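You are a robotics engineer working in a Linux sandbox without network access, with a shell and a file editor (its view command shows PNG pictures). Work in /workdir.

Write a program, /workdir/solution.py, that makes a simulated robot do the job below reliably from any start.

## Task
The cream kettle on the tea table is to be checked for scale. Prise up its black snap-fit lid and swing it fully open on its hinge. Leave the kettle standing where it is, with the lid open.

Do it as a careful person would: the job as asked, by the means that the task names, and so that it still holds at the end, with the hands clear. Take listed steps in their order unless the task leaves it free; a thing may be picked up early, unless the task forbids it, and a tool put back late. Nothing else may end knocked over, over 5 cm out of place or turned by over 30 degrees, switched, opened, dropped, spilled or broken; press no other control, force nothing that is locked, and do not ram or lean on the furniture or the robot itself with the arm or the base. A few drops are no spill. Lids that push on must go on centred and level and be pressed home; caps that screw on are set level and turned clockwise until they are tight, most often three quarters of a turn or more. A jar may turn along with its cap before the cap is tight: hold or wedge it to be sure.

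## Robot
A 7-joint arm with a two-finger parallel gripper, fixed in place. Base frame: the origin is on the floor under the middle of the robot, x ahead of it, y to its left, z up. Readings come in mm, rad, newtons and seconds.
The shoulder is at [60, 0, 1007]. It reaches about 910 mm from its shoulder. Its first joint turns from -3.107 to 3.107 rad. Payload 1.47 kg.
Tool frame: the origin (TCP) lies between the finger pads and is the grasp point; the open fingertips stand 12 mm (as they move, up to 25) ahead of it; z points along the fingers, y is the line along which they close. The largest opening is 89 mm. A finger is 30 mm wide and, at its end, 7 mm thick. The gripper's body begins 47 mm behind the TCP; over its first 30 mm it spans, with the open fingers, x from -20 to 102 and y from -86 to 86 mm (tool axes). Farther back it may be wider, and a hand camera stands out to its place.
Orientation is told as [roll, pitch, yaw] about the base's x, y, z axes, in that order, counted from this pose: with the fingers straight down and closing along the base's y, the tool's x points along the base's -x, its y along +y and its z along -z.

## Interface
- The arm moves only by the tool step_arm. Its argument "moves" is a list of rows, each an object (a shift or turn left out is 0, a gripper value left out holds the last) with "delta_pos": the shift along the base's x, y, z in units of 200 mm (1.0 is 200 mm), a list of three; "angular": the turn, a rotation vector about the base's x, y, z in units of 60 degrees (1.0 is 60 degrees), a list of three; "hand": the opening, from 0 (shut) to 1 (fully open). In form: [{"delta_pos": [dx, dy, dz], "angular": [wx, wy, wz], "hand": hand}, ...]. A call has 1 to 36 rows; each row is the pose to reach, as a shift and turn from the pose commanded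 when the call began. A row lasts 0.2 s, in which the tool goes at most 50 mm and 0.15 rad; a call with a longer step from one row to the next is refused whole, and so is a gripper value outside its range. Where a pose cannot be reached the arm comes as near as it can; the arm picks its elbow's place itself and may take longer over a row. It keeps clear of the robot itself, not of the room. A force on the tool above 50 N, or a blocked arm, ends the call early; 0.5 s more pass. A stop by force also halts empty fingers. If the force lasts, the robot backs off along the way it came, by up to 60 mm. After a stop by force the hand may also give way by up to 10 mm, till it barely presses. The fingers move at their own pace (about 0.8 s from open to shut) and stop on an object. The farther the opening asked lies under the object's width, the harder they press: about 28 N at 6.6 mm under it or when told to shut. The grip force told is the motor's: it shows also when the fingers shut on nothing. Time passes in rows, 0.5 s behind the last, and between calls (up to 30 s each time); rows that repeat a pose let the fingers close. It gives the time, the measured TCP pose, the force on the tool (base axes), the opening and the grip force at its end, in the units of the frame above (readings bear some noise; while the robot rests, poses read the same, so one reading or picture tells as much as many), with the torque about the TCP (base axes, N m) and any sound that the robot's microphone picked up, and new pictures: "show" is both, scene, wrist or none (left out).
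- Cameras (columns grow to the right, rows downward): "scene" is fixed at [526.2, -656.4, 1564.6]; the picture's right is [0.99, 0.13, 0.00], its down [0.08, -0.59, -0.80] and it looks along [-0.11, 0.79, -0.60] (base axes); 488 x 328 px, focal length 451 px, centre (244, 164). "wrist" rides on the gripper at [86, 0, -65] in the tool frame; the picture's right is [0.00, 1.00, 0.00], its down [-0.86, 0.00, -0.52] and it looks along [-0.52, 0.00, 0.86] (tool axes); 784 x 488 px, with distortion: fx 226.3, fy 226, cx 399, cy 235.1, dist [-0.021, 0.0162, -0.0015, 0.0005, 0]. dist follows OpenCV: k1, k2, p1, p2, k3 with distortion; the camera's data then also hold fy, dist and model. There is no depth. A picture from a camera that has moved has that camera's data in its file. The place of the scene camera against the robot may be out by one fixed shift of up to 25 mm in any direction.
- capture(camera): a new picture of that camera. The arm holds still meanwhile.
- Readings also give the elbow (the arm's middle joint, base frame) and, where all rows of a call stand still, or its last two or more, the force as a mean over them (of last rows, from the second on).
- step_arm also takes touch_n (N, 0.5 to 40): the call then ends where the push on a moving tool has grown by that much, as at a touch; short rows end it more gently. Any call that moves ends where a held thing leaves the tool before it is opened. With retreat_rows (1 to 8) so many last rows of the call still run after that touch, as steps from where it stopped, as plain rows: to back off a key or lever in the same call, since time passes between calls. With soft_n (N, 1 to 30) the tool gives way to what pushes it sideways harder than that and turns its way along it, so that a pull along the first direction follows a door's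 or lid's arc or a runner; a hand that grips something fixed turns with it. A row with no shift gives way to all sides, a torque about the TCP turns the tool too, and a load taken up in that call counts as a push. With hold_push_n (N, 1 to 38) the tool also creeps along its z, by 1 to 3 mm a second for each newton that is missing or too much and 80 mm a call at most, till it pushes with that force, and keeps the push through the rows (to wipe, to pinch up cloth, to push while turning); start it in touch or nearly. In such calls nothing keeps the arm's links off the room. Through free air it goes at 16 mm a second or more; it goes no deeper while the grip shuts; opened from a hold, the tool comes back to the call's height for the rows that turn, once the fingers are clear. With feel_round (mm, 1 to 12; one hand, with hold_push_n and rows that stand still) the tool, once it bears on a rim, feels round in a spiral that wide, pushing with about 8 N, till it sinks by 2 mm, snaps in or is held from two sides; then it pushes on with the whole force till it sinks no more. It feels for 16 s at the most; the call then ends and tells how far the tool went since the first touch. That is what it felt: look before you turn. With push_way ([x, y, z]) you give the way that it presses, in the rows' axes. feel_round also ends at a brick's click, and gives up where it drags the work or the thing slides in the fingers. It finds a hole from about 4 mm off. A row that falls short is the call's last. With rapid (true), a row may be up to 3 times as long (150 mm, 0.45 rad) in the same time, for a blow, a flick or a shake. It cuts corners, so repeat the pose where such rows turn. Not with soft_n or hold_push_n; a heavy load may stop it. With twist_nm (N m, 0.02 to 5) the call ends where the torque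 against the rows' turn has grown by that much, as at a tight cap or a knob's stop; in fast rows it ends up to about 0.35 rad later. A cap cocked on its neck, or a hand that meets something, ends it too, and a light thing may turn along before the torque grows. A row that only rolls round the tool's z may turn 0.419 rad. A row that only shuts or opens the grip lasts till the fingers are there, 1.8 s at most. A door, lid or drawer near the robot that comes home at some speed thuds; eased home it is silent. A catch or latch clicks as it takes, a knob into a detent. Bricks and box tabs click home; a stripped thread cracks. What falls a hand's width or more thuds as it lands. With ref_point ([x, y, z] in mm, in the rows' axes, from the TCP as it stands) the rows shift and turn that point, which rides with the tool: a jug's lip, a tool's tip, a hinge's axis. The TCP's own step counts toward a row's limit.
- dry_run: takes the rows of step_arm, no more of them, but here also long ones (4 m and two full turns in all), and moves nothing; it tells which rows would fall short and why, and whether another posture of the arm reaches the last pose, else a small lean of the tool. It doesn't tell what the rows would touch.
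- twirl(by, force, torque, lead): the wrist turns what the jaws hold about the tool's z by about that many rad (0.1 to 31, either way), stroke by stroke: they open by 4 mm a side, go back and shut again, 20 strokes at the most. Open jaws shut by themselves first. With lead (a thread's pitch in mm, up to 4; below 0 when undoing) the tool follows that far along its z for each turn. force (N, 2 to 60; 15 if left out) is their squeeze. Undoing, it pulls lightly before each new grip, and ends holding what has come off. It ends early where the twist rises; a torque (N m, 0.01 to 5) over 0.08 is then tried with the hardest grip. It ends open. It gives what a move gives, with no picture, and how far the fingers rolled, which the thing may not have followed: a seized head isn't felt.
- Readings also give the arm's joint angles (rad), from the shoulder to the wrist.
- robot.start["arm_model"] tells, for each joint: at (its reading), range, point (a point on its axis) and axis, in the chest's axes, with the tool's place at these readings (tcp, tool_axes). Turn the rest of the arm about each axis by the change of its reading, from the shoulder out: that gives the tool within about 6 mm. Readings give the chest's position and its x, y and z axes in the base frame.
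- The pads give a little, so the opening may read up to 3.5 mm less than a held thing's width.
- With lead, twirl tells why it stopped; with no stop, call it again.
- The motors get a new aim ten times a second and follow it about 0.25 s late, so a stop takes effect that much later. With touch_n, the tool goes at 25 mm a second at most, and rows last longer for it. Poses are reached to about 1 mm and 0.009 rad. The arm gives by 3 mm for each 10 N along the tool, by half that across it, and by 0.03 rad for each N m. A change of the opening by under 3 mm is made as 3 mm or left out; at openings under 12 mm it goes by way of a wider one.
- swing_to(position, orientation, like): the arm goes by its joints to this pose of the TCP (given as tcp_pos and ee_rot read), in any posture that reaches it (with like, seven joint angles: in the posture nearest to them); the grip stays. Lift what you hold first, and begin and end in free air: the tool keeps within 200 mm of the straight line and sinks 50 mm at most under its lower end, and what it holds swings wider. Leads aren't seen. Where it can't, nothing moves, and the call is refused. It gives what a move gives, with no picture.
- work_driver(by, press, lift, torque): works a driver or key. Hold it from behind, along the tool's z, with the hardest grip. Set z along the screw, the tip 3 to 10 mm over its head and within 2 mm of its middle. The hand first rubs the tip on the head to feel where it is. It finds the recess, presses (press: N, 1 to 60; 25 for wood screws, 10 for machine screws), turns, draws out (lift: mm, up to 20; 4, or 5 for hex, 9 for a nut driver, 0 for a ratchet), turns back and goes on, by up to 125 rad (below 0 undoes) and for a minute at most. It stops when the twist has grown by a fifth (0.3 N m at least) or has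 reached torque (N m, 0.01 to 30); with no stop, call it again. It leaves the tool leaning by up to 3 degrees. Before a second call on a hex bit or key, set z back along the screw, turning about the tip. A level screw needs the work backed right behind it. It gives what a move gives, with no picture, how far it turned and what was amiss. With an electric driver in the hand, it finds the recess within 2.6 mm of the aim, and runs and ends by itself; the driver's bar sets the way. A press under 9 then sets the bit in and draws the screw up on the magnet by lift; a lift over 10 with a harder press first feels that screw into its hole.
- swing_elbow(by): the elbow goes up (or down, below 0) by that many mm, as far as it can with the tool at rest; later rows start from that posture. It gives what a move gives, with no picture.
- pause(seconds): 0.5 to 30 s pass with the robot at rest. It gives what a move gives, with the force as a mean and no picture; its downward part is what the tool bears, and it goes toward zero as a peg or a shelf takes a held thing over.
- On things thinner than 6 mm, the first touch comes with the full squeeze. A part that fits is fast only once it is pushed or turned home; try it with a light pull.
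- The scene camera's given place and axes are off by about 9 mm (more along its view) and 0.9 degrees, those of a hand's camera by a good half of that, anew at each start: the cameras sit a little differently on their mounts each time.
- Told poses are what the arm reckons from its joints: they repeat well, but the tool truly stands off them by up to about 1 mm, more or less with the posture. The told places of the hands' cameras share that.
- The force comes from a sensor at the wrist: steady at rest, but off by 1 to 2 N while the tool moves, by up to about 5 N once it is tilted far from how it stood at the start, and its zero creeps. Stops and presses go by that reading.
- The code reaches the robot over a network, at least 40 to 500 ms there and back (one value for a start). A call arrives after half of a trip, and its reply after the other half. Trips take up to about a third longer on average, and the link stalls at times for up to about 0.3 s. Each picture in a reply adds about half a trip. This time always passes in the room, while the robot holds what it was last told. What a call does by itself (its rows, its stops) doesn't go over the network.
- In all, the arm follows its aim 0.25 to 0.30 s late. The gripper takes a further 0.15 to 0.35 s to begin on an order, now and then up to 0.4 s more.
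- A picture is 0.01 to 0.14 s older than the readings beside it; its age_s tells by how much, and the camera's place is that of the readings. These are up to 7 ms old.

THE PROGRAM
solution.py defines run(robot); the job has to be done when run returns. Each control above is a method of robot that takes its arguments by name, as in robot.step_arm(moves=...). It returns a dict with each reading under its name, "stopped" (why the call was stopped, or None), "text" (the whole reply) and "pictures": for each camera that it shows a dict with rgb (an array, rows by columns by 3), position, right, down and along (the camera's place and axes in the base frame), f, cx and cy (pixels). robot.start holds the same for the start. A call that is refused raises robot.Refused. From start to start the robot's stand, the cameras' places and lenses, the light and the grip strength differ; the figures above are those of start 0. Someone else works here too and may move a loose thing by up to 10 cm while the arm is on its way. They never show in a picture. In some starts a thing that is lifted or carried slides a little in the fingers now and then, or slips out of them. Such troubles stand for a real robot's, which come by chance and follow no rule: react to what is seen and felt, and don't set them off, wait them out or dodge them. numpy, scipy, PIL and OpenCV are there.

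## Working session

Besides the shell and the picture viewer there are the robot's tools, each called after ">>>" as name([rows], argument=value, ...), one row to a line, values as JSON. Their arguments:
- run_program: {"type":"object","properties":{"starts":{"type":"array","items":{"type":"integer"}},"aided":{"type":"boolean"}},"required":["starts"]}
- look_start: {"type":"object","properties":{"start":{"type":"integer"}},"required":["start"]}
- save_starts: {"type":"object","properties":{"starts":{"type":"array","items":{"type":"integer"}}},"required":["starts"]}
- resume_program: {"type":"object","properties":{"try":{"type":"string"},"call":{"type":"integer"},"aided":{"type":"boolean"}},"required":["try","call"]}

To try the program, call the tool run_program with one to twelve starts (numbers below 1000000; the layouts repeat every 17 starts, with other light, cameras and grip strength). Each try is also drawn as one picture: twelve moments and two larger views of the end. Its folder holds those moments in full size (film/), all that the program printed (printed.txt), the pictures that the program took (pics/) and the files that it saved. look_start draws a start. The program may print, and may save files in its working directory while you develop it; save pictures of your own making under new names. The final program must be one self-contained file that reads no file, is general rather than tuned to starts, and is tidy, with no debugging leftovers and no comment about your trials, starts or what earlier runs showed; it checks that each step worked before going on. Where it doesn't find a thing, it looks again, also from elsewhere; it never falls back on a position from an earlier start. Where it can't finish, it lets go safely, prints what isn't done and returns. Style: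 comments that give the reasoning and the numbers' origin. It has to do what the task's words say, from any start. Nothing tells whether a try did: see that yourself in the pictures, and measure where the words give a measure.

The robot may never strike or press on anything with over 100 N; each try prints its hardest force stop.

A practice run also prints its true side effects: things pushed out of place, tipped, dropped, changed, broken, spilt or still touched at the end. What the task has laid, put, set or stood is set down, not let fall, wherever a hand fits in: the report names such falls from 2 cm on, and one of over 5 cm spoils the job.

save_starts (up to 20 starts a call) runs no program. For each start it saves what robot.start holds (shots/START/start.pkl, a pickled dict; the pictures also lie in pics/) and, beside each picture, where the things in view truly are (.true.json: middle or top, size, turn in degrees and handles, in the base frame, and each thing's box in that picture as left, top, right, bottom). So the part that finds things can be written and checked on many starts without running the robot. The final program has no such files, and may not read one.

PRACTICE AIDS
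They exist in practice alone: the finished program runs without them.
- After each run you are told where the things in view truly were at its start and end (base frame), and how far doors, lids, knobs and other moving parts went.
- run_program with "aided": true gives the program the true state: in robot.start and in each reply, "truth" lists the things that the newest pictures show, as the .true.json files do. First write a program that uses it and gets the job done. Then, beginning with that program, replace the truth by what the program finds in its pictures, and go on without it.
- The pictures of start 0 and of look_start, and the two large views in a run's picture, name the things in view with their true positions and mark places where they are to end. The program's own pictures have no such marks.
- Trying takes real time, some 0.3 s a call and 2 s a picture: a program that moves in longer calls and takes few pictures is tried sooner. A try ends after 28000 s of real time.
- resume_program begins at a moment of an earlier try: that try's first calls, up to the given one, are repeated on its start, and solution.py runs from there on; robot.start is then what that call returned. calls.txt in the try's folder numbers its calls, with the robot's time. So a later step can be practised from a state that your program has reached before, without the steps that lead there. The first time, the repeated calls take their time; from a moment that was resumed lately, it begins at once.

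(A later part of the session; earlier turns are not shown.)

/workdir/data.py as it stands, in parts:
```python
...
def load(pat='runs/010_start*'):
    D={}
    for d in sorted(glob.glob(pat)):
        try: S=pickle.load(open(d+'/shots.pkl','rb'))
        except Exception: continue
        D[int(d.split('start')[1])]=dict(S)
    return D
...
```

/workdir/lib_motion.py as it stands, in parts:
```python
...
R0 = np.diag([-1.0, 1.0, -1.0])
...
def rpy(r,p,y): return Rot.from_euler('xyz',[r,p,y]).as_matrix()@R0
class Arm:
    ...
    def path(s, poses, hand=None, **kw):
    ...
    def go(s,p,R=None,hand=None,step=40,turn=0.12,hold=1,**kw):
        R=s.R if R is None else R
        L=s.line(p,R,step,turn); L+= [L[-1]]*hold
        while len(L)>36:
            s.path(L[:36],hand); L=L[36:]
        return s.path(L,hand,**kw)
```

View /workdir/v/a.png

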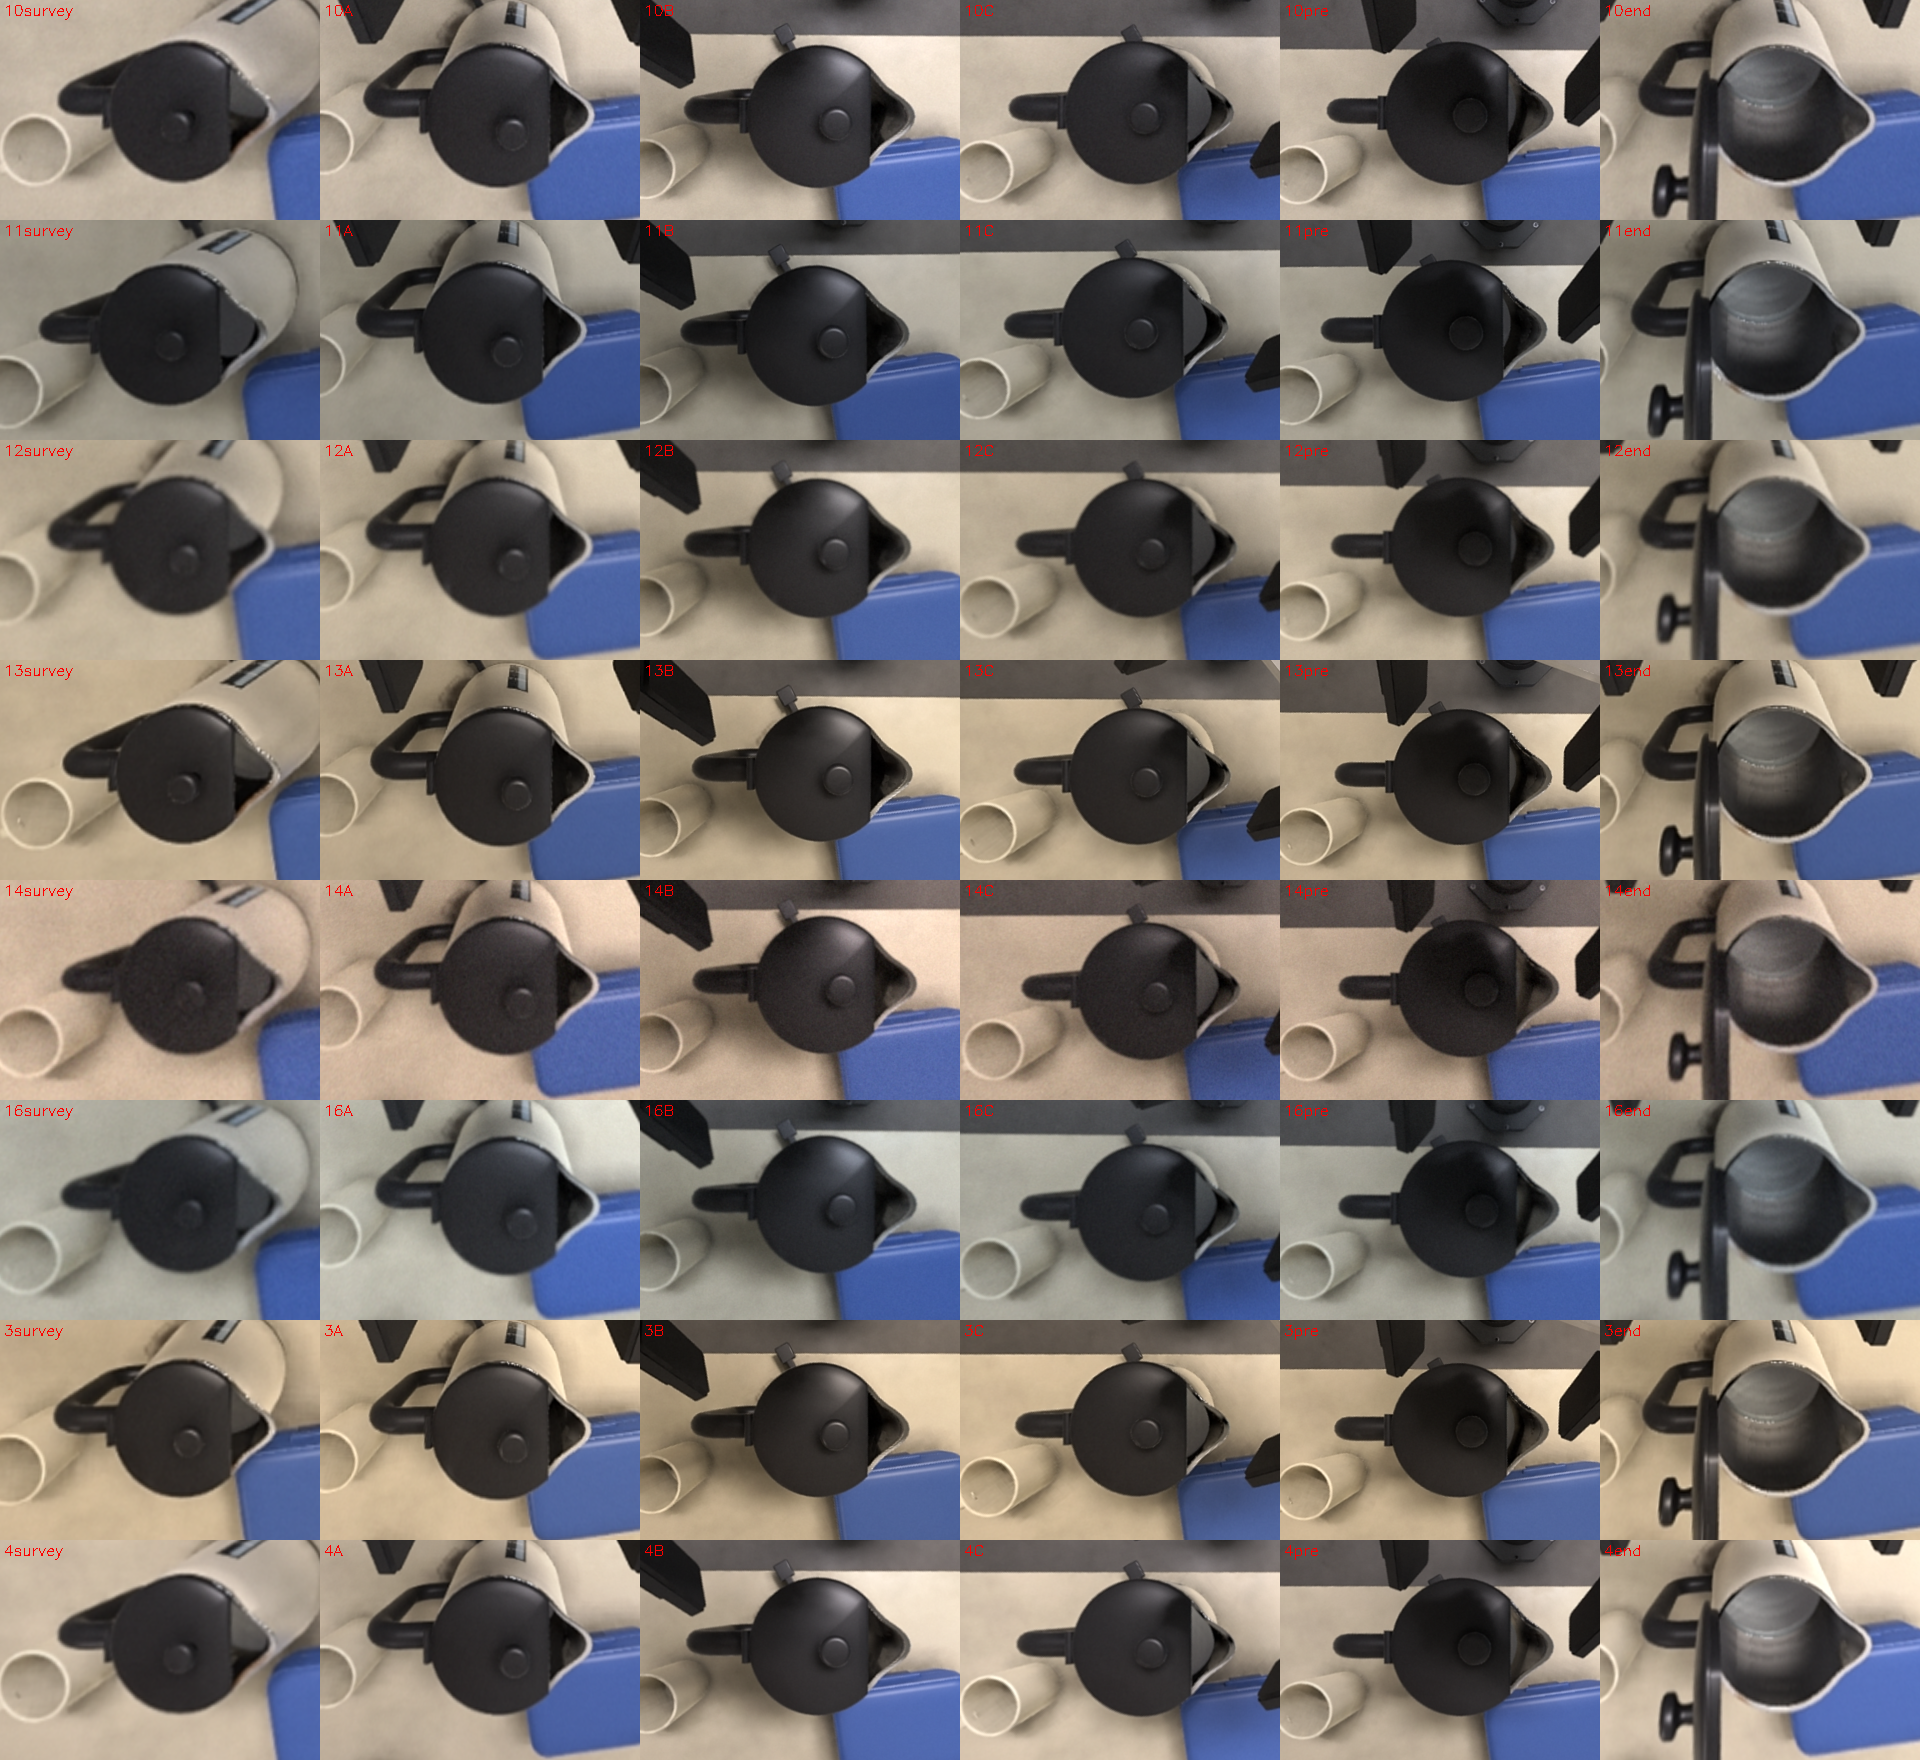

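```bash
cd /workdir; cat > vis.py <<'EOF'
import cv2
import numpy as np
from scipy import ndimage
from scipy.spatial.transform import Rotation

X, Y, Z = np.eye(3)
def rot(v): return Rotation.from_rotvec(v).as_matrix()

DIM=dict(c=63.,rl=59.5,zl0=-3.5,zl1=-1.,rc=60.,zc0=-9.,ht=-21.5,hr=11.5,hu=-121.,hb=24.,hu2=-131.,cut=43.)
def rings(profile, n=72):
    a = np.linspace(0, 2*np.pi, n, endpoint=False)
    return np.vstack([np.c_[r*np.cos(a), r*np.sin(a), np.full(n, z)] for r, z in profile])
def ball(c, r):
    return rings([(r*np.cos(b), r*np.sin(b)) for b in np.linspace(-1.45,1.45,11)], 20)+c
def parts(d):
    lid=rings([(d['rl'],d['zl0']),(d['rl'],d['zl1']),(52,3),(35,7.5),(15,9.5)]); lid[:,0]=np.minimum(lid[:,0],d['cut'])
    knob=rings([(11,19),(12,22),(11,25.5)],24)+[74.7-d['c'],0,0]
    stem=rings([(5,8),(5,19)],12)+[74.7-d['c'],0,0]
    collar=rings([(d['rc'],d['zc0']),(d['rc']-.5,-5)])
    spout=np.array([[u,s*v,z] for u,v in((38,48),(78,9)) for s in(-1,1) for z in (-9,-3)],float)
    hinge=np.array([[u,v,z] for u in(-d['c']-3.5,-55) for v in(-16,16) for z in(-6,2)],float)
    b=d['hb'];N=[(-62,d['ht'])]+[(d['hu']+b-b*np.sin(t),d['ht']-b+b*np.cos(t)) for t in np.linspace(0,1.45,4)]+[(d['hu2'],-135),(d['hu2']+15,-152),(-72,-155)]
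    B=[ball([u,0,z],d['hr']) for u,z in N]
    P=[('lid',lid,True),('knob',knob,True),('knob',stem,True),('collar',collar,False),(None,spout,False),(None,hinge,False)]
    P+=[('handle' if i<5 else None,np.vstack(B[i:i+2]),False) for i in range(len(B)-1)]
    return P
PARTS=parts(DIM)
HINGE=np.array([-DIM['c'],0,0])
class View:
    def __init__(s,pic):
        s.pos=np.array(pic['position'],float)
        s.axes=np.array([pic['right'],pic['down'],pic['along']],float).T
        s.f=np.array([pic['f'],pic.get('fy',pic['f'])]); s.c=np.array([pic['cx'],pic['cy']]); s.dist=pic.get('dist',np.zeros(5))
        s.rgb=pic['rgb']
        s.grey=cv2.GaussianBlur(pic['rgb'].astype(np.float32),(0,0),0.8).max(axis=2)
    def project(s,P,mount=np.zeros(6)):
        q=((P-s.pos)@s.axes-mount[:3])@rot(mount[3:6])
        depth=np.maximum(q[...,2],1e-3)
        x,y=np.clip(q[...,0]/depth,-3,3),np.clip(q[...,1]/depth,-3,3)
        k1,k2,p1,p2,k3=s.dist;r2=x*x+y*y;g=1+r2*(k1+r2*(k2+r2*k3))
        return np.stack([x*g+2*p1*x*y+p2*(r2+2*x*x),y*g+p1*(r2+2*y*y)+2*p2*x*y],-1)*s.f+s.c
    def sample(s,px):
        return ndimage.map_coordinates(s.grey,[px[...,1],px[...,0]],order=1,cval=np.nan)
def place(P,on_lid,pose):
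    P=np.where(np.reshape(on_lid,(-1,1)),(P-HINGE)@rot(-Y*pose[4]).T+HINGE,P)
    return P@rot(Z*pose[3]).T+pose[:3]
def outline(view,pose,mount,PARTS=PARTS,gap=3.0):
    hulls=[]
    for name,P,on_lid in PARTS:
        px=view.project(place(P,on_lid,pose),mount)
        i=cv2.convexHull(px.astype(np.float32),returnPoints=False)[:,0]
        hulls.append((px[i],P[i]))
    pts,nrm,lid,names=[],[],[],[]
    for j,((name,_,on_lid),(px,P)) in enumerate(zip(PARTS,hulls)):
        if name is None: continue
        side=np.roll(px,-1,0)-px;length=np.linalg.norm(side,axis=1)+1e-9;ends=np.cumsum(length)
        at=np.arange(0,ends[-1],gap);i=np.searchsorted(ends,at);t=(1-(ends[i]-at)/length[i])[:,None]
        p=px[i]+t*side[i];n=side[i][:,::-1]*[1,-1]/length[i,None]
        free=np.ones(len(p),bool)
        for k,(o,_) in enumerate(hulls):
            if k!=j:
                e=np.roll(o,-1,0)-o;m=e[:,::-1]*[1,-1]/(np.linalg.norm(e,axis=1)[:,None]+1e-9)
                out=lambda q:(q@m.T-(o*m).sum(1)).max(1)
                free&=(out(p)>-0.05)&(out(p+3*n)>1.0)
        pts.append((P[i]+t*(np.roll(P,-1,0)-P)[i])[free]);nrm.append(n[free]);lid+=[on_lid]*free.sum();names+=[name]*free.sum()
    return np.vstack(pts),np.vstack(nrm),np.array(lid,bool),np.array(names)
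def edges(view,px,n,reach):
    s=np.arange(-reach-2.5,reach+2.6,0.5)
    g=view.sample(px[:,None]+s[None,:,None]*n[:,None])
    rise=np.nan_to_num(g[:,4:]-g[:,:-4]);s=s[2:-2]
    j=np.argmax((rise*np.exp(-0.5*(s/(1.5*reach))**2))[:,1:-1],1)+1;r=np.arange(len(px))
    for _ in range(2):
        j=np.clip(j+(rise[r,j+1]>rise[r,j])-(rise[r,j-1]>rise[r,j]).astype(int),1,len(s)-2)
    a,b,c=rise[r,j-1],rise[r,j],rise[r,j+1]
    off=s[j]+0.25*(a-c)/np.minimum(a-2*b+c,-1e-6)
    contrast=b/(np.nan_to_num(g[r,j+2])+20)
    ok=(b>=a)&(b>=c)&(contrast>0.12)
    return np.where(ok,off,0),np.where(ok,np.minimum(contrast/0.4,1),0)
def fit(views,pose,mount,sp,sm,reaches=(6,4,3,2,2),PARTS=PARTS):
    x0=np.r_[pose,mount];x=x0.copy();sig=np.r_[sp,sm];h=np.array([.1,.1,.1,1e-3,1e-3,.1,.1,.1,1e-3,1e-3,1e-3,.1])
    for reach in reaches:
        J,E,W=[],[],[]
        for v in views:
            P,n,lid,names=outline(v,x[:5],x[5:],PARTS)
            def along(x): return (v.project(place(P,lid,x[:5]),x[5:])*n).sum(1)+x[11]
            px=v.project(place(P,lid,x[:5]),x[5:])+x[11]*n
            e,w=edges(v,px,n,reach)
            J.append(np.array([(along(x+d)-along(x))/d.sum() for d in np.diag(h)]).T);E.append(e);W.append(w)
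        J,E,W=np.vstack(J)*sig,np.concatenate(E),np.concatenate(W)
        d=np.zeros(12)
        for scale in (reach,reach/2,reach/4,reach/4):
            w=W/(1+((E-J@d)/scale)**2)**2/1.0**2
            d=np.linalg.solve(J.T@(J*w[:,None])+np.eye(12),J.T@(w*E)-(x-x0)/sig)
        x=x+d*sig
    return x[:5],x[5:]
def draw(v,pose,mount,PARTS=PARTS,zoom=3,size=130):
    P,n,lid,names=outline(v,pose,mount,PARTS);px=v.project(place(P,lid,pose),mount)+mount[6]*n
    e,w=edges(v,px,n,2);c=(px.min(0)+px.max(0))/2
    M=np.array([[zoom,0,zoom*(size-c[0])],[0,zoom,zoom*(size-c[1])]],float)
    im=cv2.warpAffine(v.rgb,M,(2*size*zoom,2*size*zoom),flags=cv2.INTER_CUBIC)
    for p,ee,ww in zip(px,e,w):
        q=M@np.r_[p,1];cv2.circle(im,(int(round(q[0])),int(round(q[1]))),1,(0,255,0) if ww>0 and abs(ee)<1 else (255,0,0),-1)
    return im
EOF
cat > t1.py <<'EOF'
from vis import *;from data import *
import time
np.set_printoptions(precision=2,suppress=True,linewidth=170)
D=load();SM=np.array([3,3,3,.005,.005,.005,.3])
for n,S in D.items():
    k=np.array(lid(S['pre'])['handles'][0]);p0=np.r_[k+[0,-11.7,-23],np.pi/2,0]
    V=[View(S[t]['pictures']['wrist']) for t in ('survey','A','B','C','pre')]
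    t=time.time();p,m=fit(V,p0,np.zeros(7),[20,20,20,.3,1e-6],SM,(8,6,4,3,2,2))
    print(n,(p-p0)[:3],np.degrees(p-p0)[3:],m[:3],np.degrees(m[3:6]),m[6].round(2),round(time.time()-t,2))
    if n==3:
        I=[draw(v,p,m,size=110) for v in V];pe=p.copy();pe[4]=np.radians(82);I.append(draw(View(S['end']['pictures']['wrist']),pe,m,size=110))
        cv2.imwrite('v/a.png',np.vstack([np.hstack(I[:3]),np.hstack(I[3:])])[...,::-1])
EOF
python3 t1.py
```

```text
10 [ 1.89 -1.55  3.6 ] [-0.28 -0.  ] [-4.78  2.35  1.49] [ 0.24  0.73 -0.29] -0.25 0.23
11 [-0.37 -3.43  0.11] [ 0.31 -0.  ] [-2.55  2.18  1.73] [-0.09 -0.59  0.4 ] -0.23 0.23
12 [ 0.71 -1.6   2.86] [-0.11 -0.  ] [-0.28 -3.08 -2.2 ] [ 0.15 -0.22  0.07] -0.35 0.23
13 [ 2.03 -2.27  2.29] [-0.16 -0.  ] [ 1.22  1.47 -7.93] [-0.27  0.03 -0.11] -0.18 0.22
14 [-0.75 -0.43  0.62] [-0.04 -0.  ] [ 3.31 -2.3  -2.62] [0.07 0.07 0.2 ] -0.29 0.23
16 [-0.87 -1.66  1.29] [-0.15 -0.  ] [ 4.84 -2.11 -3.03] [ 0.05  0.05 -0.4 ] -0.37 0.22
3 [-1.34 -1.47  1.1 ] [-0.03 -0.  ] [-2.59 -0.05 -8.38] [-0.34  0.21  0.03] -0.2 0.23
4 [-1.14 -2.35  1.04] [-0.1 -0. ] [ 0.41 -1.52 -2.8 ] [ 0.23 -0.11  0.1 ] -0.2 0.22
5 [ 0.53 -1.35  2.28] [ 0.05 -0.  ] [-2.49  0.12  7.62] [ 0.21 -0.09  0.38] -0.32 0.23
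6 [ 1.18 -0.98  3.15] [ 0.15 -0.  ] [4.4  1.45 5.43] [-0.19 -0.25  0.39] -0.25 0.23
8 [-0.86 -1.23 -0.99] [ 0.19 -0.  ] [ 4.55  2.63 -6.75] [ 0.28  0.24 -0.34] -0.17 0.23
9 [ 1.   -2.18  2.89] [ 0.13 -0.  ] [0.73 4.53 5.89] [0.13 0.52 0.49] -0.32 0.23
```

View /workdir/v/a.png

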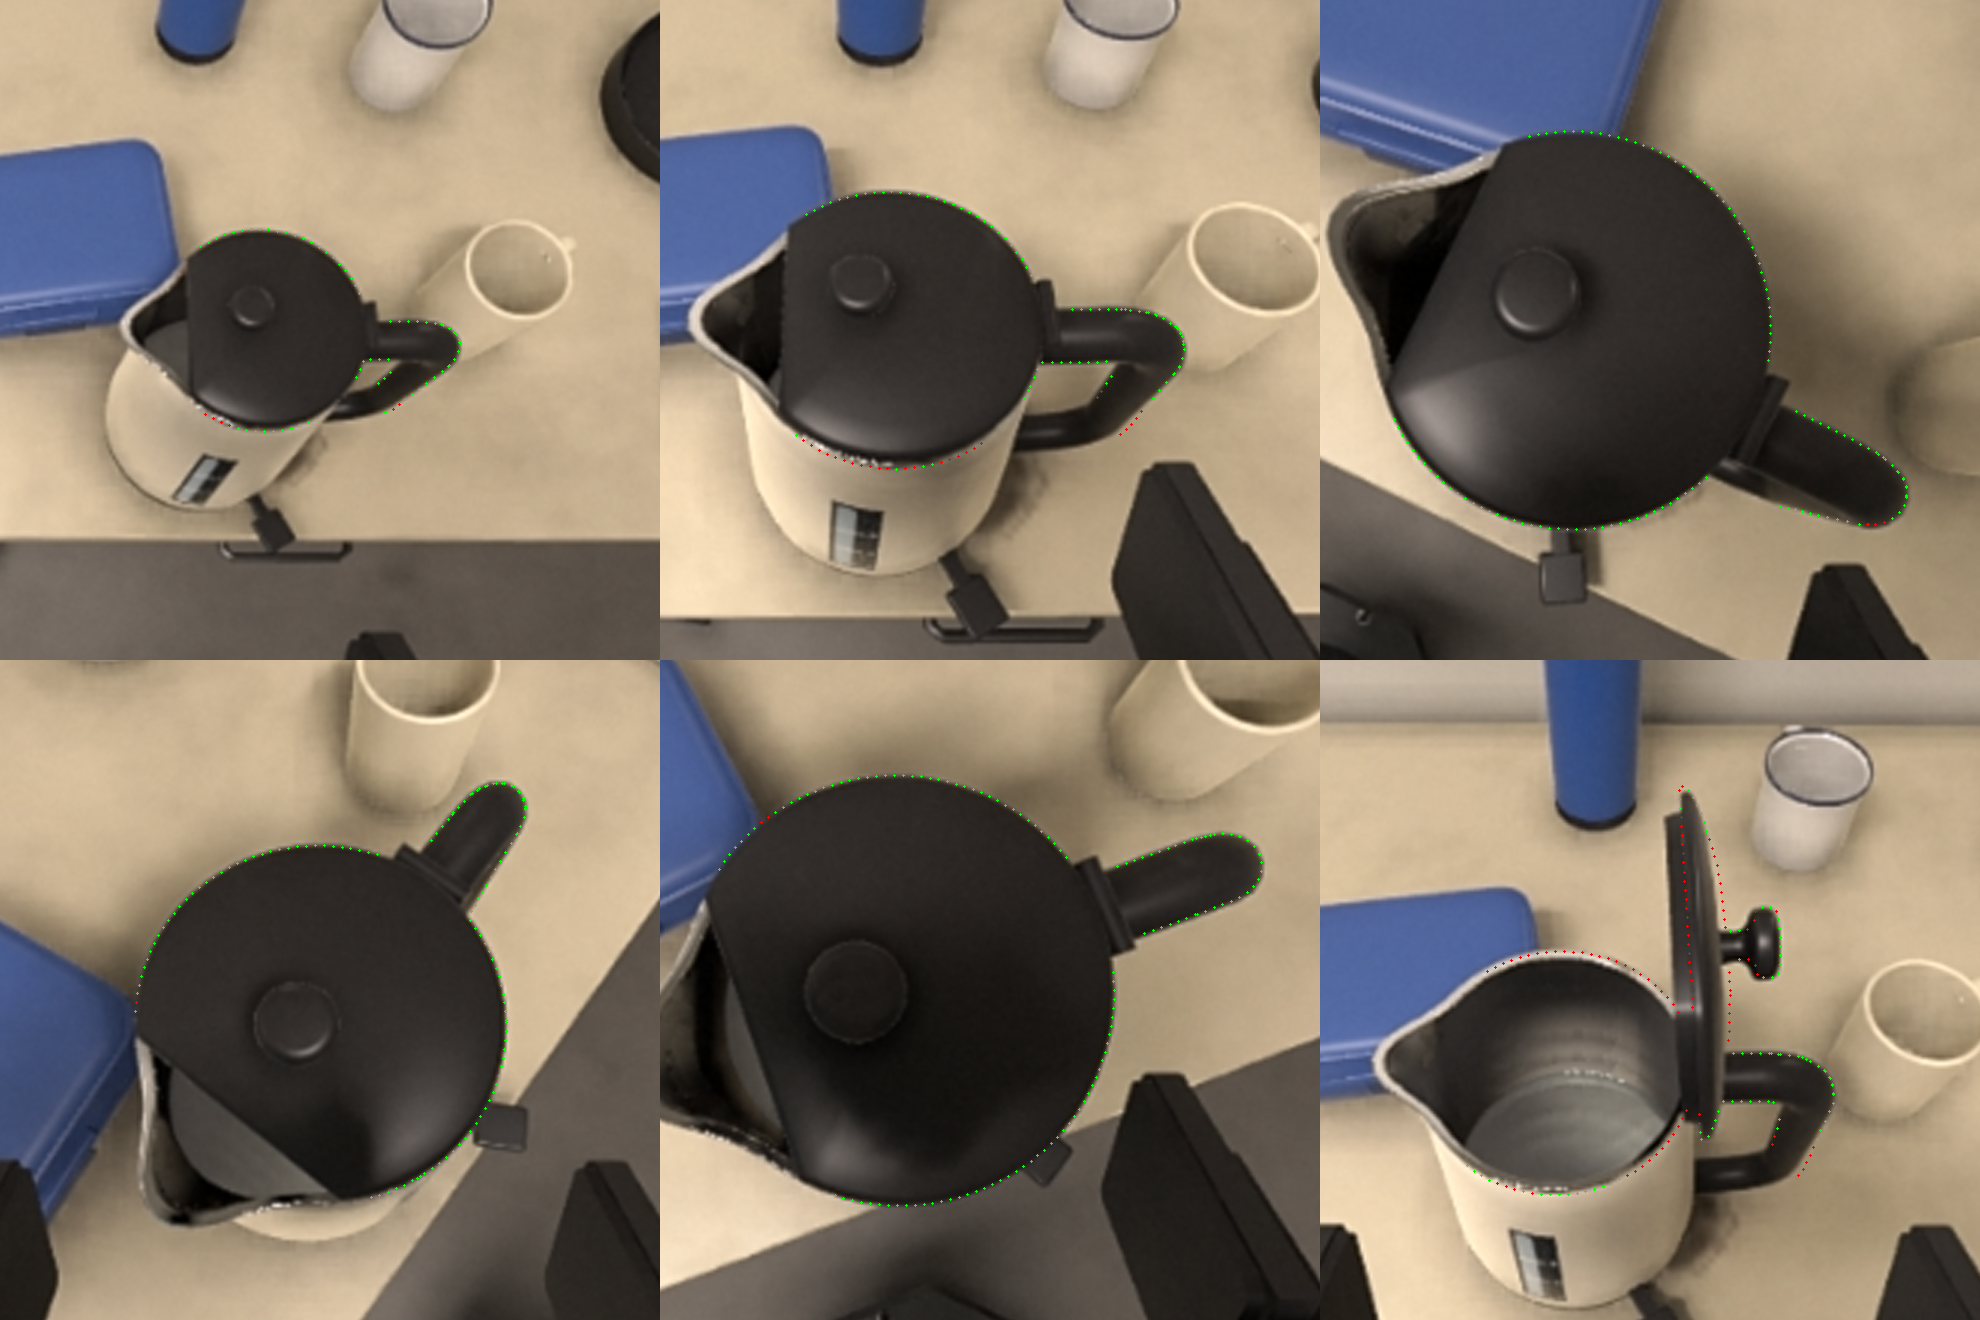

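```bash
cd /workdir; python3 - <<'EOF'
s=open('vis.py').read()
s=s.replace("hu2=-131.,cut=43.)","hu2=-128.,cut=43.,d1=2.,d2=5.5,d3=8.,rs=54.,zs=-9.,kz=22.,cs=40.)")
s=s.replace("(52,3),(35,7.5),(15,9.5)]); lid[:,0]=np.minimum(lid[:,0],d['cut'])","(52,d['d1']),(35,d['d2']),(15,d['d3'])]); lid[:,0]=np.minimum(lid[:,0],d['cut'])\n    skirt=rings([(d['rs'],d['zs']),(d['rs'],-3)]); skirt[:,0]=np.minimum(skirt[:,0],d['cs'])")
s=s.replace("rings([(11,19),(12,22),(11,25.5)],24)","rings([(10.5,d['kz']-3.3),(12,d['kz']),(10.5,d['kz']+3.3)],24)")
s=s.replace("P=[('lid',lid,True),","P=[('lid',lid,True),('lid',skirt,True),")
s=s.replace("def place(P,on_lid,pose):","def place(P,on_lid,pose):\n    global HINGE")
open('vis.py','w').write(s)
EOF
cat > t2.py <<'EOF'
import vis
from vis import *;from data import *
np.set_printoptions(precision=2,suppress=True,linewidth=170)
D=load();D.update(load('runs/007_start*'));SM=np.array([4,4,4,.005,.005,.005,.3])
D={n:S for n,S in D.items() if 'end' in S}
dim=dict(DIM);keys=['c','rl','zl0','zl1','rc','zc0','ht','hr','hu','hb','hu2','cut','d1','d2','d3','rs','zs','kz']
def sdist(v,pose,m,PARTS,q):
    best=np.full(len(q),1e9)
    for name,P,on in PARTS:
        o=cv2.convexHull(v.project(place(P,on,pose),m).astype(np.float32))[:,0].astype(float)
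        e=np.roll(o,-1,0)-o;mm=e[:,::-1]*[1,-1]/(np.linalg.norm(e,axis=1)[:,None]+1e-9)
        best=np.minimum(best,(q@mm.T-(o*mm).sum(1)).max(1))
    return best-m[6]
def setdim(d): vis.HINGE[0]=-d['c']; return parts(d)
def true_pose(t,d):
    ax=np.array(t['axis'],float);u=np.cross(Z,ax);u/=np.linalg.norm(u)
    return np.r_[np.array(t['pivot'])+u*d['c'],np.arctan2(u[1],u[0]),np.radians(t['now'])]
M={n:np.zeros(7) for n in D};VV={n:[View(S[t]['pictures']['wrist']) for t in ('survey','A','B','C','pre','end')] for n,S in D.items()}
hm=np.array([.1,.1,.1,1e-3,1e-3,1e-3,.1])
for it in range(4):
    PP=setdim(dim);H=np.eye(len(keys))/3.0**2;g=np.array([(DIM[k]-dim[k])/9 for k in keys])
    for n,S in D.items():
        V=VV[n];tp=lambda d:true_pose(lid(S['pre']),d)+[0,.3,0,0,0]
        p,m=fit(V[:5],tp(dim),M[n],[.7,.7,.7,.01,1e-6],SM,(8,5,3,2) if it==0 else (2,2),PP) if it==0 else fit(V[:5],tp(dim),np.zeros(7),[.7,.7,.7,.01,1e-6],SM,(8,5,3,2),PP)
        dp=p-tp(dim);te=lambda d:true_pose(lid(S['end']),d)+np.r_[dp[:3],0,0]
        JJ=[];EE=[];WW=[]
        for i,v in enumerate(V):
            pf=(lambda d:tp(d)+dp) if i<5 else te
            PP=setdim(dim);P,nn,l,names=outline(v,pf(dim),m,PP);px=v.project(place(P,l,pf(dim)),m)+m[6]*nn
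            e,w=edges(v,px,nn,2 if i<5 else 3)
            if i==5: w=w*(names!='collar')
            q=px+e[:,None]*nn;r=sdist(v,pf(dim),m,PP,q);J=[]
            for k in keys:
                d2=dict(dim);d2[k]+=.3;J.append((sdist(v,pf(d2),m,setdim(d2),q)-r)/.3)
            PP=setdim(dim)
            for d in np.diag(hm): J.append((sdist(v,pf(dim),m+d,PP,q)-r)/d.sum())
            for d in np.diag([.1,.1,.1,1e-3,1e-3])[:4]: J.append((sdist(v,pf(dim)+d,m,PP,q)-r)/d.sum())
            JJ.append(np.array(J).T);EE.append(r);WW.append(w/(1+(r/(.7 if i<5 else 1.5))**2)**2)
        J=np.vstack(JJ);E=np.concatenate(EE);W=np.concatenate(WW);nk=len(keys)
        A=J.T@(J*W[:,None]);b=-J.T@(W*E);sg=np.r_[SM,.7,.7,.7,.01]
        A[nk:,nk:]+=np.diag(1/sg**2);b[nk:]-=np.r_[m,dp[:4]]/sg**2
        Ki=np.linalg.inv(A[nk:,nk:]);H+=A[:nk,:nk]-A[:nk,nk:]@Ki@A[nk:,:nk];g+=b[:nk]-A[:nk,nk:]@Ki@b[nk:]
    d=np.linalg.solve(H,g)
    for k,x in zip(keys,d): dim[k]=round(float(dim[k]+x),2)
    print(dim)
pickle.dump(dim,open('dim.pkl','wb'))
PP=setdim(dim);E=[]
for n,S in D.items():
    p0=true_pose(lid(S['pre']),dim)+[0,.3,0,0,0]
    p,m=fit(VV[n][:5],p0,np.zeros(7),[20,20,20,.3,1e-6],SM,(8,6,4,3,2,2),PP);E.append((p-p0)[:3])
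    print(n,(p-p0)[:3],np.degrees(p-p0)[3:],m[:3],np.degrees(m[3:6]),m[6].round(2))
print(np.mean(E,0),np.std(E,0))
EOF
time python3 t2.py
```

```text
{'c': 61.73, 'rl': 59.09, 'zl0': -1.89, 'zl1': 0.42, 'rc': 59.82, 'zc0': -4.67, 'ht': -20.22, 'hr': 11.53, 'hu': -121.71, 'hb': 25.84, 'hu2': -127.46, 'cut': 42.71, 'd1': 4.14, 'd2': 7.0, 'd3': 8.62, 'rs': 52.99, 'zs': -7.19, 'kz': 23.16, 'cs': 40.0}
{'c': 61.57, 'rl': 58.95, 'zl0': -1.62, 'zl1': 0.87, 'rc': 59.59, 'zc0': -3.42, 'ht': -19.74, 'hr': 11.52, 'hu': -121.87, 'hb': 26.42, 'hu2': -126.98, 'cut': 42.59, 'd1': 4.45, 'd2': 7.16, 'd3': 8.63, 'rs': 52.67, 'zs': -6.9, 'kz': 23.3, 'cs': 40.0}
{'c': 61.51, 'rl': 58.85, 'zl0': -1.5, 'zl1': 1.07, 'rc': 59.42, 'zc0': -2.69, 'ht': -19.56, 'hr': 11.49, 'hu': -121.88, 'hb': 26.63, 'hu2': -126.59, 'cut': 42.79, 'd1': 4.5, 'd2': 7.18, 'd3': 8.64, 'rs': 52.63, 'zs': -6.79, 'kz': 23.31, 'cs': 40.0}
{'c': 61.51, 'rl': 58.78, 'zl0': -1.44, 'zl1': 1.15, 'rc': 59.3, 'zc0': -2.2, 'ht': -19.51, 'hr': 11.46, 'hu': -121.86, 'hb': 26.68, 'hu2': -126.31, 'cut': 42.89, 'd1': 4.46, 'd2': 7.16, 'd3': 8.61, 'rs': 52.6, 'zs': -6.76, 'kz': 23.28, 'cs': 40.0}
10 [ 1.76 -0.27  1.24] [-0.16  0.  ] [-5.14  2.43  2.95] [ 0.24  0.9  -0.39] 0.07
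11 [-0.5  -1.9  -1.46] [ 0.15 -0.  ] [-2.47  2.78  2.93] [ 0.06 -0.56  0.5 ] -0.1
12 [ 0.59 -0.27  1.02] [-0.03 -0.  ] [-0.45 -2.79 -0.92] [ 0.22 -0.11 -0.04] -0.14
13 [ 2.03 -0.83  1.16] [-0.07 -0.  ] [ 0.76  1.28 -7.52] [-0.26  0.17 -0.19] 0.02
14 [-0.83  0.99 -0.71] [-0.01 -0.  ] [ 3.07 -2.15 -1.67] [0.12 0.19 0.18] -0.15
16 [-1.03 -0.34 -0.74] [ 0.02 -0.  ] [ 4.51 -2.22 -1.45] [-0.    0.2  -0.55] -0.22
3 [-1.42  0.06  0.43] [ 0.07 -0.  ] [-2.99  0.15 -8.18] [-0.25  0.34 -0.1 ] -0.04
4 [-1.21 -0.98 -0.59] [-0.03 -0.  ] [ 0.12 -1.36 -1.83] [0.28 0.01 0.03] -0.0
5 [ 0.39 -0.17 -0.55] [ 0.14 -0.  ] [-2.53  0.18  9.8 ] [0.18 0.04 0.32] -0.09
6 [1.09 0.18 0.24] [ 0.06 -0.  ] [4.6  1.79 7.64] [-0.11 -0.2   0.42] 0.0
8 [-0.85  0.23 -1.63] [0.22 0.  ] [ 4.21  2.91 -6.41] [ 0.43  0.35 -0.37] -0.05
9 [ 0.87 -0.93  0.37] [ 0.14 -0.  ] [0.75 4.74 7.91] [0.17 0.61 0.48] -0.15
2 [-0.07 -1.37 -0.69] [-0.02 -0.  ] [-0.13  6.15 -4.97] [-0.04  0.11 -0.12] 0.02
7 [-2.02 -0.24 -2.47] [-0.44 -0.  ] [-0.61  0.64  6.3 ] [0.25 0.36 0.03] -0.22
[-0.09 -0.42 -0.32] [1.19 0.71 1.07]
real	0m46.326s
user	0m46.294s
sys	0m0.131s
```

```bash
cd /workdir; cat > forces.py <<'EOF'
import re,glob,numpy as np,sys
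for f in sorted(glob.glob(sys.argv[1]+'/log.txt')):
    out=[];t0=None
    for l in open(f):
        m=re.match(r'(\S+) \S+ (\[.*?\]) F (\[.*?\]) M (\[.*?\]) w (\S+) \((\S+), (\[.*?\])',l)
        if not m: 
            if 'STOP' in l: out.append('STOP')
            continue
        tag=m[1];p,F,M,piv=[np.array(eval(m[i])) for i in (2,3,4,7)]
        tq=(M+np.cross(p-piv,F)/1000)[0]
        if tag=='at': t0,F0=tq,F
        if t0 is not None and tag not in('at','back','end'): out.append('%s:%s %.2f/%.0f'%(tag,m[6],tq-t0,(F-F0)[2]))
    print(f.split('/')[1][4:],' | '.join(out))
EOF
python3 forces.py 'runs/010_start*'; grep -h -i -E "sound|click|thud" runs/010_start*/log.txt | head
cat > exp7.py <<'EOF'
Z=np.array([0,0,1.])
def lid(r):
    t=[x for x in r.get('truth',[]) if x['name']=='kettle lid']
    return t[0] if t else None
def tool(lean,head): return rpy(0,-lean,head)@rot(Z*np.pi)
def euler(R): return [float(x) for x in Rot.from_matrix(R@R0.T).as_euler('xyz')]
def run(robot):
    a=Arm(robot); robot.swing_elbow(by=200)
    r=robot.swing_to(position=[470,0,1250],orientation=euler(tool(.7,0)),like=[0,-0.6,0,2.1,0,1.0,0])
    a.p=np.array(r['tcp_pos']);a.R=rpy(*r['ee_rot']);r=robot.capture(camera='wrist')
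    def frame(r):
        t=lid(r);return np.array(t['handles'][0],float),np.array(t['pivot'],float),np.array(t['axis'],float)/np.linalg.norm(t['axis'])
    k,piv,ax=frame(r)
    for lean,head,fw in ((.7,-.35,0),(.7,-.35,5),(.7,-.35,-5),(.9,-.6,0),(1.05,-.9,0)):
        R=tool(lean,head);h=np.array([np.cos(head),np.sin(head),0]);p=k-R@np.array([-5,0,16.])+fw*h
        a.go(p+Z*40,R,hand=0.42);r0=a.go(p+Z*8)
        r=a.go(p-Z*8,step=2,touch_n=2.0,hold=0);print('touch',lean,head,fw,(np.array(r['tcp_pos'])-p).round(1),(np.array(r['force'])-r0['force']).round(1))
        a.go(p+Z*40)
    R=tool(.7,-.35);h=np.array([np.cos(-.35),np.sin(-.35),0]);a.go(a.p,R)
    for fw,up in ((0,3),(0,5),(0,7),(0,9),(5,1),(8,1),(-5,1),(-8,1),(-4,4),(4,4)):
        k,piv,ax=frame(robot.capture(camera='wrist'))
        p=k-R@np.array([-5,0,16.])+fw*h+up*Z
        def at(deg):
            th=np.radians(deg); return (piv+rot(ax*th)@(p-piv),rot(ax*th)@R)
        a.go(p+Z*30,R,hand=0.42);a.go(p,R,step=10,touch_n=3)
        r=a.path([(a.p,a.R)],hand=0.0);w=r['gripper_width']
        r=a.path([at(d) for d in np.linspace(0,20,11)[1:]]+[at(20)]*2)
        print('grip',fw,up,w,r['gripper_width'],lid(r)['now'],lid(r)['pivot'],r['stopped'],[ (x,r[x]) for x in r if x not in robot.start and x not in('mean force',"joints allow a turn about the tool's z of")])
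        if r['gripper_width']>5: a.go(*at(-1),step=3)
        a.path([(a.p,a.R)],hand=0.42);a.go(p+Z*40,R)
    # let go part way: where does the lid end up?
    for goal in (55,62,67,72,76):
        r=robot.capture(camera='wrist');k,piv,ax=frame(r);now=lid(r)['now']
        if now>10: break
        p=k-R@np.array([-5,0,16.])
        def at(deg):
            th=np.radians(deg-now); return (piv+rot(ax*th)@(p-piv),rot(ax*th)@R)
        a.go(p+Z*30,R,hand=0.42);a.go(p,R,step=10,touch_n=3);a.path([(a.p,a.R)],hand=0.0)
        r=a.path([at(d) for d in np.linspace(now,goal,25)[1:]]+[at(goal)]*2);was=lid(r)['now']
        r=a.path([(a.p,a.R)],hand=1.0);w=lid(r)['now'];r=a.go(a.p-a.R[:,2]*60);r=robot.pause(seconds=3)
        print('let go at',was,w,lid(r)['now'],[ (x,r[x]) for x in r if x not in robot.start and x not in('mean force',"joints allow a turn about the tool's z of")])
        a.go(a.p+[-40,0,60]);a.go(k+[-110,0,120],R)
EOF
cat lib_motion.py exp7.py > solution.py
```

```text
start10 grip:0.0 -0.06/0 | 0.7:0.6 -0.26/-1 | 1.4:1.4 -0.05/-0 | 2.1:3.1 -0.07/1 | 2.8:4.0 -0.05/1 | 4:4.9 -0.05/1 | 30:30.7 -0.16/1 | 60:61.1 -0.19/0 | 78:79.1 -0.16/-1 | 80:81.2 -0.13/-1 | 82:82.0 -0.50/-1 | 84:82.0 -0.53/-0 | open:81.9 -0.14/-0
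start11 grip:0.0 0.07/0 | 0.7:0.4 -0.22/-0 | 1.4:1.1 -0.14/-0 | 2.1:2.9 0.04/2 | 2.8:3.4 -0.05/2 | 4:4.6 -0.04/1 | 30:29.8 -0.07/-0 | 60:60.0 -0.33/-0 | 78:78.1 -0.42/0 | 80:80.1 -0.45/-0 | 82:82.0 -0.48/0 | 84:82.0 -0.83/1 | open:81.9 -0.52/1
start12 grip:0.0 -0.03/0 | 0.7:0.2 -0.21/-0 | 1.4:1.1 -0.15/0 | 2.1:2.6 0.16/2 | 2.8:2.9 -0.07/2 | 4:4.1 -0.09/1 | 30:29.8 -0.13/0 | 60:60.0 -0.11/-2 | 78:78.2 -0.04/-2 | 80:80.3 -0.02/-2 | 82:81.9 -0.07/-1 | 84:82.0 -0.44/1 | open:81.9 -0.00/-1
start13 grip:0.0 0.06/0 | 0.7:0.5 -0.22/-1 | 1.4:1.0 -0.12/-2 | 2.1:2.4 0.19/1 | 2.8:2.6 0.07/2 | 4:3.7 -0.01/0 | 30:29.0 -0.02/-3 | 60:59.2 -0.02/-5 | 78:77.1 0.07/-6 | 80:79.0 0.11/-5 | 82:80.8 0.15/-5 | 84:82.0 -0.13/-5 | open:82.0 0.12/-1
start14 grip:-0.0 0.07/0 | 0.7:0.3 -0.17/0 | 1.4:1.0 -0.05/0 | 2.1:2.8 0.07/0 | 2.8:3.3 -0.06/1 | 4:4.3 -0.08/1 | 30:29.9 0.01/-1 | 60:60.1 -0.04/-2 | 78:77.7 -0.08/0 | 80:79.8 -0.08/1 | 82:81.8 -0.07/1 | 84:82.0 -0.44/2 | open:82.0 -0.10/2
start16 grip:-0.0 0.02/0 | 0.7:0.3 -0.22/-0 | 1.4:0.8 -0.17/-0 | 2.1:2.7 0.04/1 | 2.8:3.1 -0.12/0 | 4:4.2 -0.13/0 | 30:29.8 -0.06/-2 | 60:60.1 -0.13/-6 | 78:77.5 0.00/-6 | 80:79.3 -0.06/-6 | 82:81.0 0.01/-7 | 84:82.0 -0.27/-6 | open:82.0 -0.13/0
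start3 grip:0.0 -0.03/0 | 0.7:0.2 -0.15/0 | 1.4:1.1 -0.03/0 | 2.1:2.7 0.08/1 | 2.8:3.2 -0.04/2 | 4:4.1 -0.06/1 | 30:29.1 0.41/-1 | 60:59.3 0.67/-0 | 78:77.6 0.62/1 | 80:79.5 0.59/2 | 82:81.6 0.56/2 | 84:82.0 0.18/2 | open:82.0 0.53/3
start4 grip:-0.0 0.22/1 | 0.7:0.1 -0.23/-0 | 1.4:0.8 -0.19/-1 | 2.1:2.7 0.14/0 | 2.8:3.0 0.03/1 | 4:4.1 -0.03/1 | 30:29.5 0.05/-1 | 60:59.5 0.02/-2 | 78:77.8 -0.03/-0 | 80:79.8 -0.02/-0 | 82:81.6 -0.05/-1 | 84:82.0 -0.42/-0 | open:82.0 -0.05/1
start5 grip:0.0 -0.05/0 | 0.7:0.3 -0.23/-0 | 1.4:2.7 0.17/2 | 2.1:2.8 0.05/2 | 2.8:3.5 -0.07/2 | 4:4.7 -0.04/2 | 30:30.2 0.02/-1 | 60:60.5 -0.00/-4 | 78:78.2 -0.07/-6 | 80:80.1 -0.02/-5 | 82:81.9 -0.09/-5 | 84:82.0 -0.34/-5 | open:81.8 -0.05/0
start6 grip:0.0 0.01/0 | 0.7:0.2 -0.12/0 | 1.4:1.0 0.00/0 | 2.1:3.1 -0.09/2 | 2.8:3.6 -0.03/2 | 4:4.4 -0.04/2 | 30:29.9 0.03/-1 | 60:60.3 0.06/-2 | 78:78.3 0.02/-2 | 80:80.2 0.07/-2 | 82:82.0 -0.18/-2 | 84:82.0 -0.26/-1 | open:81.9 0.06/-0
start8 grip:0.0 -0.06/0 | 0.7:0.1 -0.12/0 | 1.4:1.4 -0.02/0 | 2.1:3.0 -0.01/2 | 2.8:3.6 0.06/3 | 4:4.3 0.00/3 | 30:30.1 0.18/0 | 60:60.7 0.44/-3 | 78:78.5 0.58/-5 | 80:80.6 0.54/-5 | 82:82.0 0.50/-4 | 84:82.0 0.23/-1 | open:82.0 0.62/-1
start9 grip:-0.0 -0.02/0 | 0.7:0.4 -0.16/-0 | 1.4:1.3 0.02/-1 | 2.1:3.1 -0.08/1 | 2.8:3.3 -0.10/1 | 4:4.5 -0.06/1 | 30:29.9 0.10/-3 | 60:59.9 0.25/-5 | 78:77.6 0.22/-6 | 80:79.7 0.24/-6 | 82:81.6 0.23/-7 | 84:82.0 -0.02/-5 | open:82.0 0.18/-1
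```

>>> run_program(starts=[3], aided=true)

```text
start 3: the program ran to its end; ended at 288 s after 154 calls; force stops 0; side effects: none; picture: runs/011_start3/film.png
truly, at the start (base frame, mm): kettle lid middle [651.0, -114.0, 999.0], turned to -0.0 degrees (shut 0.0, open 82.0)
truly, at the end (base frame, mm): kettle lid middle [652.0, -155.0, 1055.0], turned to 75.8 degrees (shut 0.0, open 82.0); kettle middle [651.0, -140.0, 898.0], turned -90.0 degrees; kettle switch middle [555.0, -164.0, 822.0], turned to 0.0 degrees (shut 0.0, open 14.0); lunch box lid middle [787.0, 19.0, 867.0], turned to -0.0 degrees (shut 0.0, open 105.0); lunch box middle [790.0, 20.0, 821.0], turned -82.0 degrees; mug middle [750.0, -350.0, 847.0], turned -60.0 degrees
truly, parts that move: kettle lid turns from 0 (shut) to 82 (open) degrees: -0 at the start, -0 to 75.8 on the way, 75.8 at the end; lunch box lid turns from 0 (shut) to 105 (open) degrees: -0 at the start, -0 to -0 on the way, -0 at the end; kettle switch turns from 0 (shut) to 14 (open) degrees: -0 at the start, -0 to -0 on the way, 0 at the end; tea table left drawer slides from 0 (shut) to 336 (open) mm: 0 at the start, 0 to 0 on the way, 0 at the end
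STOP stopped in row 8: the force on the tool changed by as much as was asked; the commanded pose now lies on the row's line, as far along as the tool got []
touch 0.7 -0.35 0 [-0.8  0.4 -2.4] [ 0.  -0.1  0.8]
STOP stopped in row 8: the force on the tool changed by as much as was asked; the commanded pose now lies on the row's line, as far along as the tool got []
touch 0.7 -0.35 5 [ 0.1 -0.5 -2. ] [-0.3 -0.1  0.5]
STOP stopped in row 8: the force on the tool changed by as much as was asked; the commanded pose now lies on the row's line, as far along as the tool got []
touch 0.7 -0.35 -5 [ 0.6  0.6 -2.7] [-0.2  0.   0.6]
STOP stopped in row 8: the force on the tool changed by as much as was asked; the commanded pose now lies on the row's line, as far along as the tool got []
touch 0.9 -0.6 0 [-0.5  0.1 -2.3] [0.  0.  0.8]
STOP stopped in row 8: the force on the tool changed by as much as was asked; the commanded pose now lies on the row's line, as far along as the tool got []
touch 1.05 -0.9 0 [-0.  -0.1 -2.7] [-0.1 -0.1  0.9]
grip 0 3 23.7 23.7 20.0 [650.0, -171.0, 999.0] None []
grip 0 5 24.1 24.1 22.7 [650.0, -171.0, 999.0] None []
grip 0 7 23.7 23.7 23.0 [650.0, -171.0, 999.0] None []
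grip 0 9 23.7 23.3 23.1 [650.0, -171.0, 999.0] None []
grip 5 1 23.7 23.7 22.8 [650.0, -171.0, 999.0] None []
grip 8 1 23.7 23.7 23.0 [650.0, -171.0, 999.0] None []
grip -5 1 24.1 24.1 23.0 [651.0, -171.0, 999.0] None []
grip -8 1 23.7 23.7 22.7 [651.0, -171.0, 999.0] None []
grip -4 4 24.1 24.1 22.8 [651.0, -170.0, 999.0] None []
grip 4 4 23.7 23.7 22.9 [651.0, -170.0, 999.0] None []
let go at 54.3 2.9 2.9 []
let go at 61.7 2.9 2.9 []
let go at 66.8 2.9 2.9 []
let go at 71.7 2.9 2.9 []
let go at 75.6 75.8 75.8 []
```

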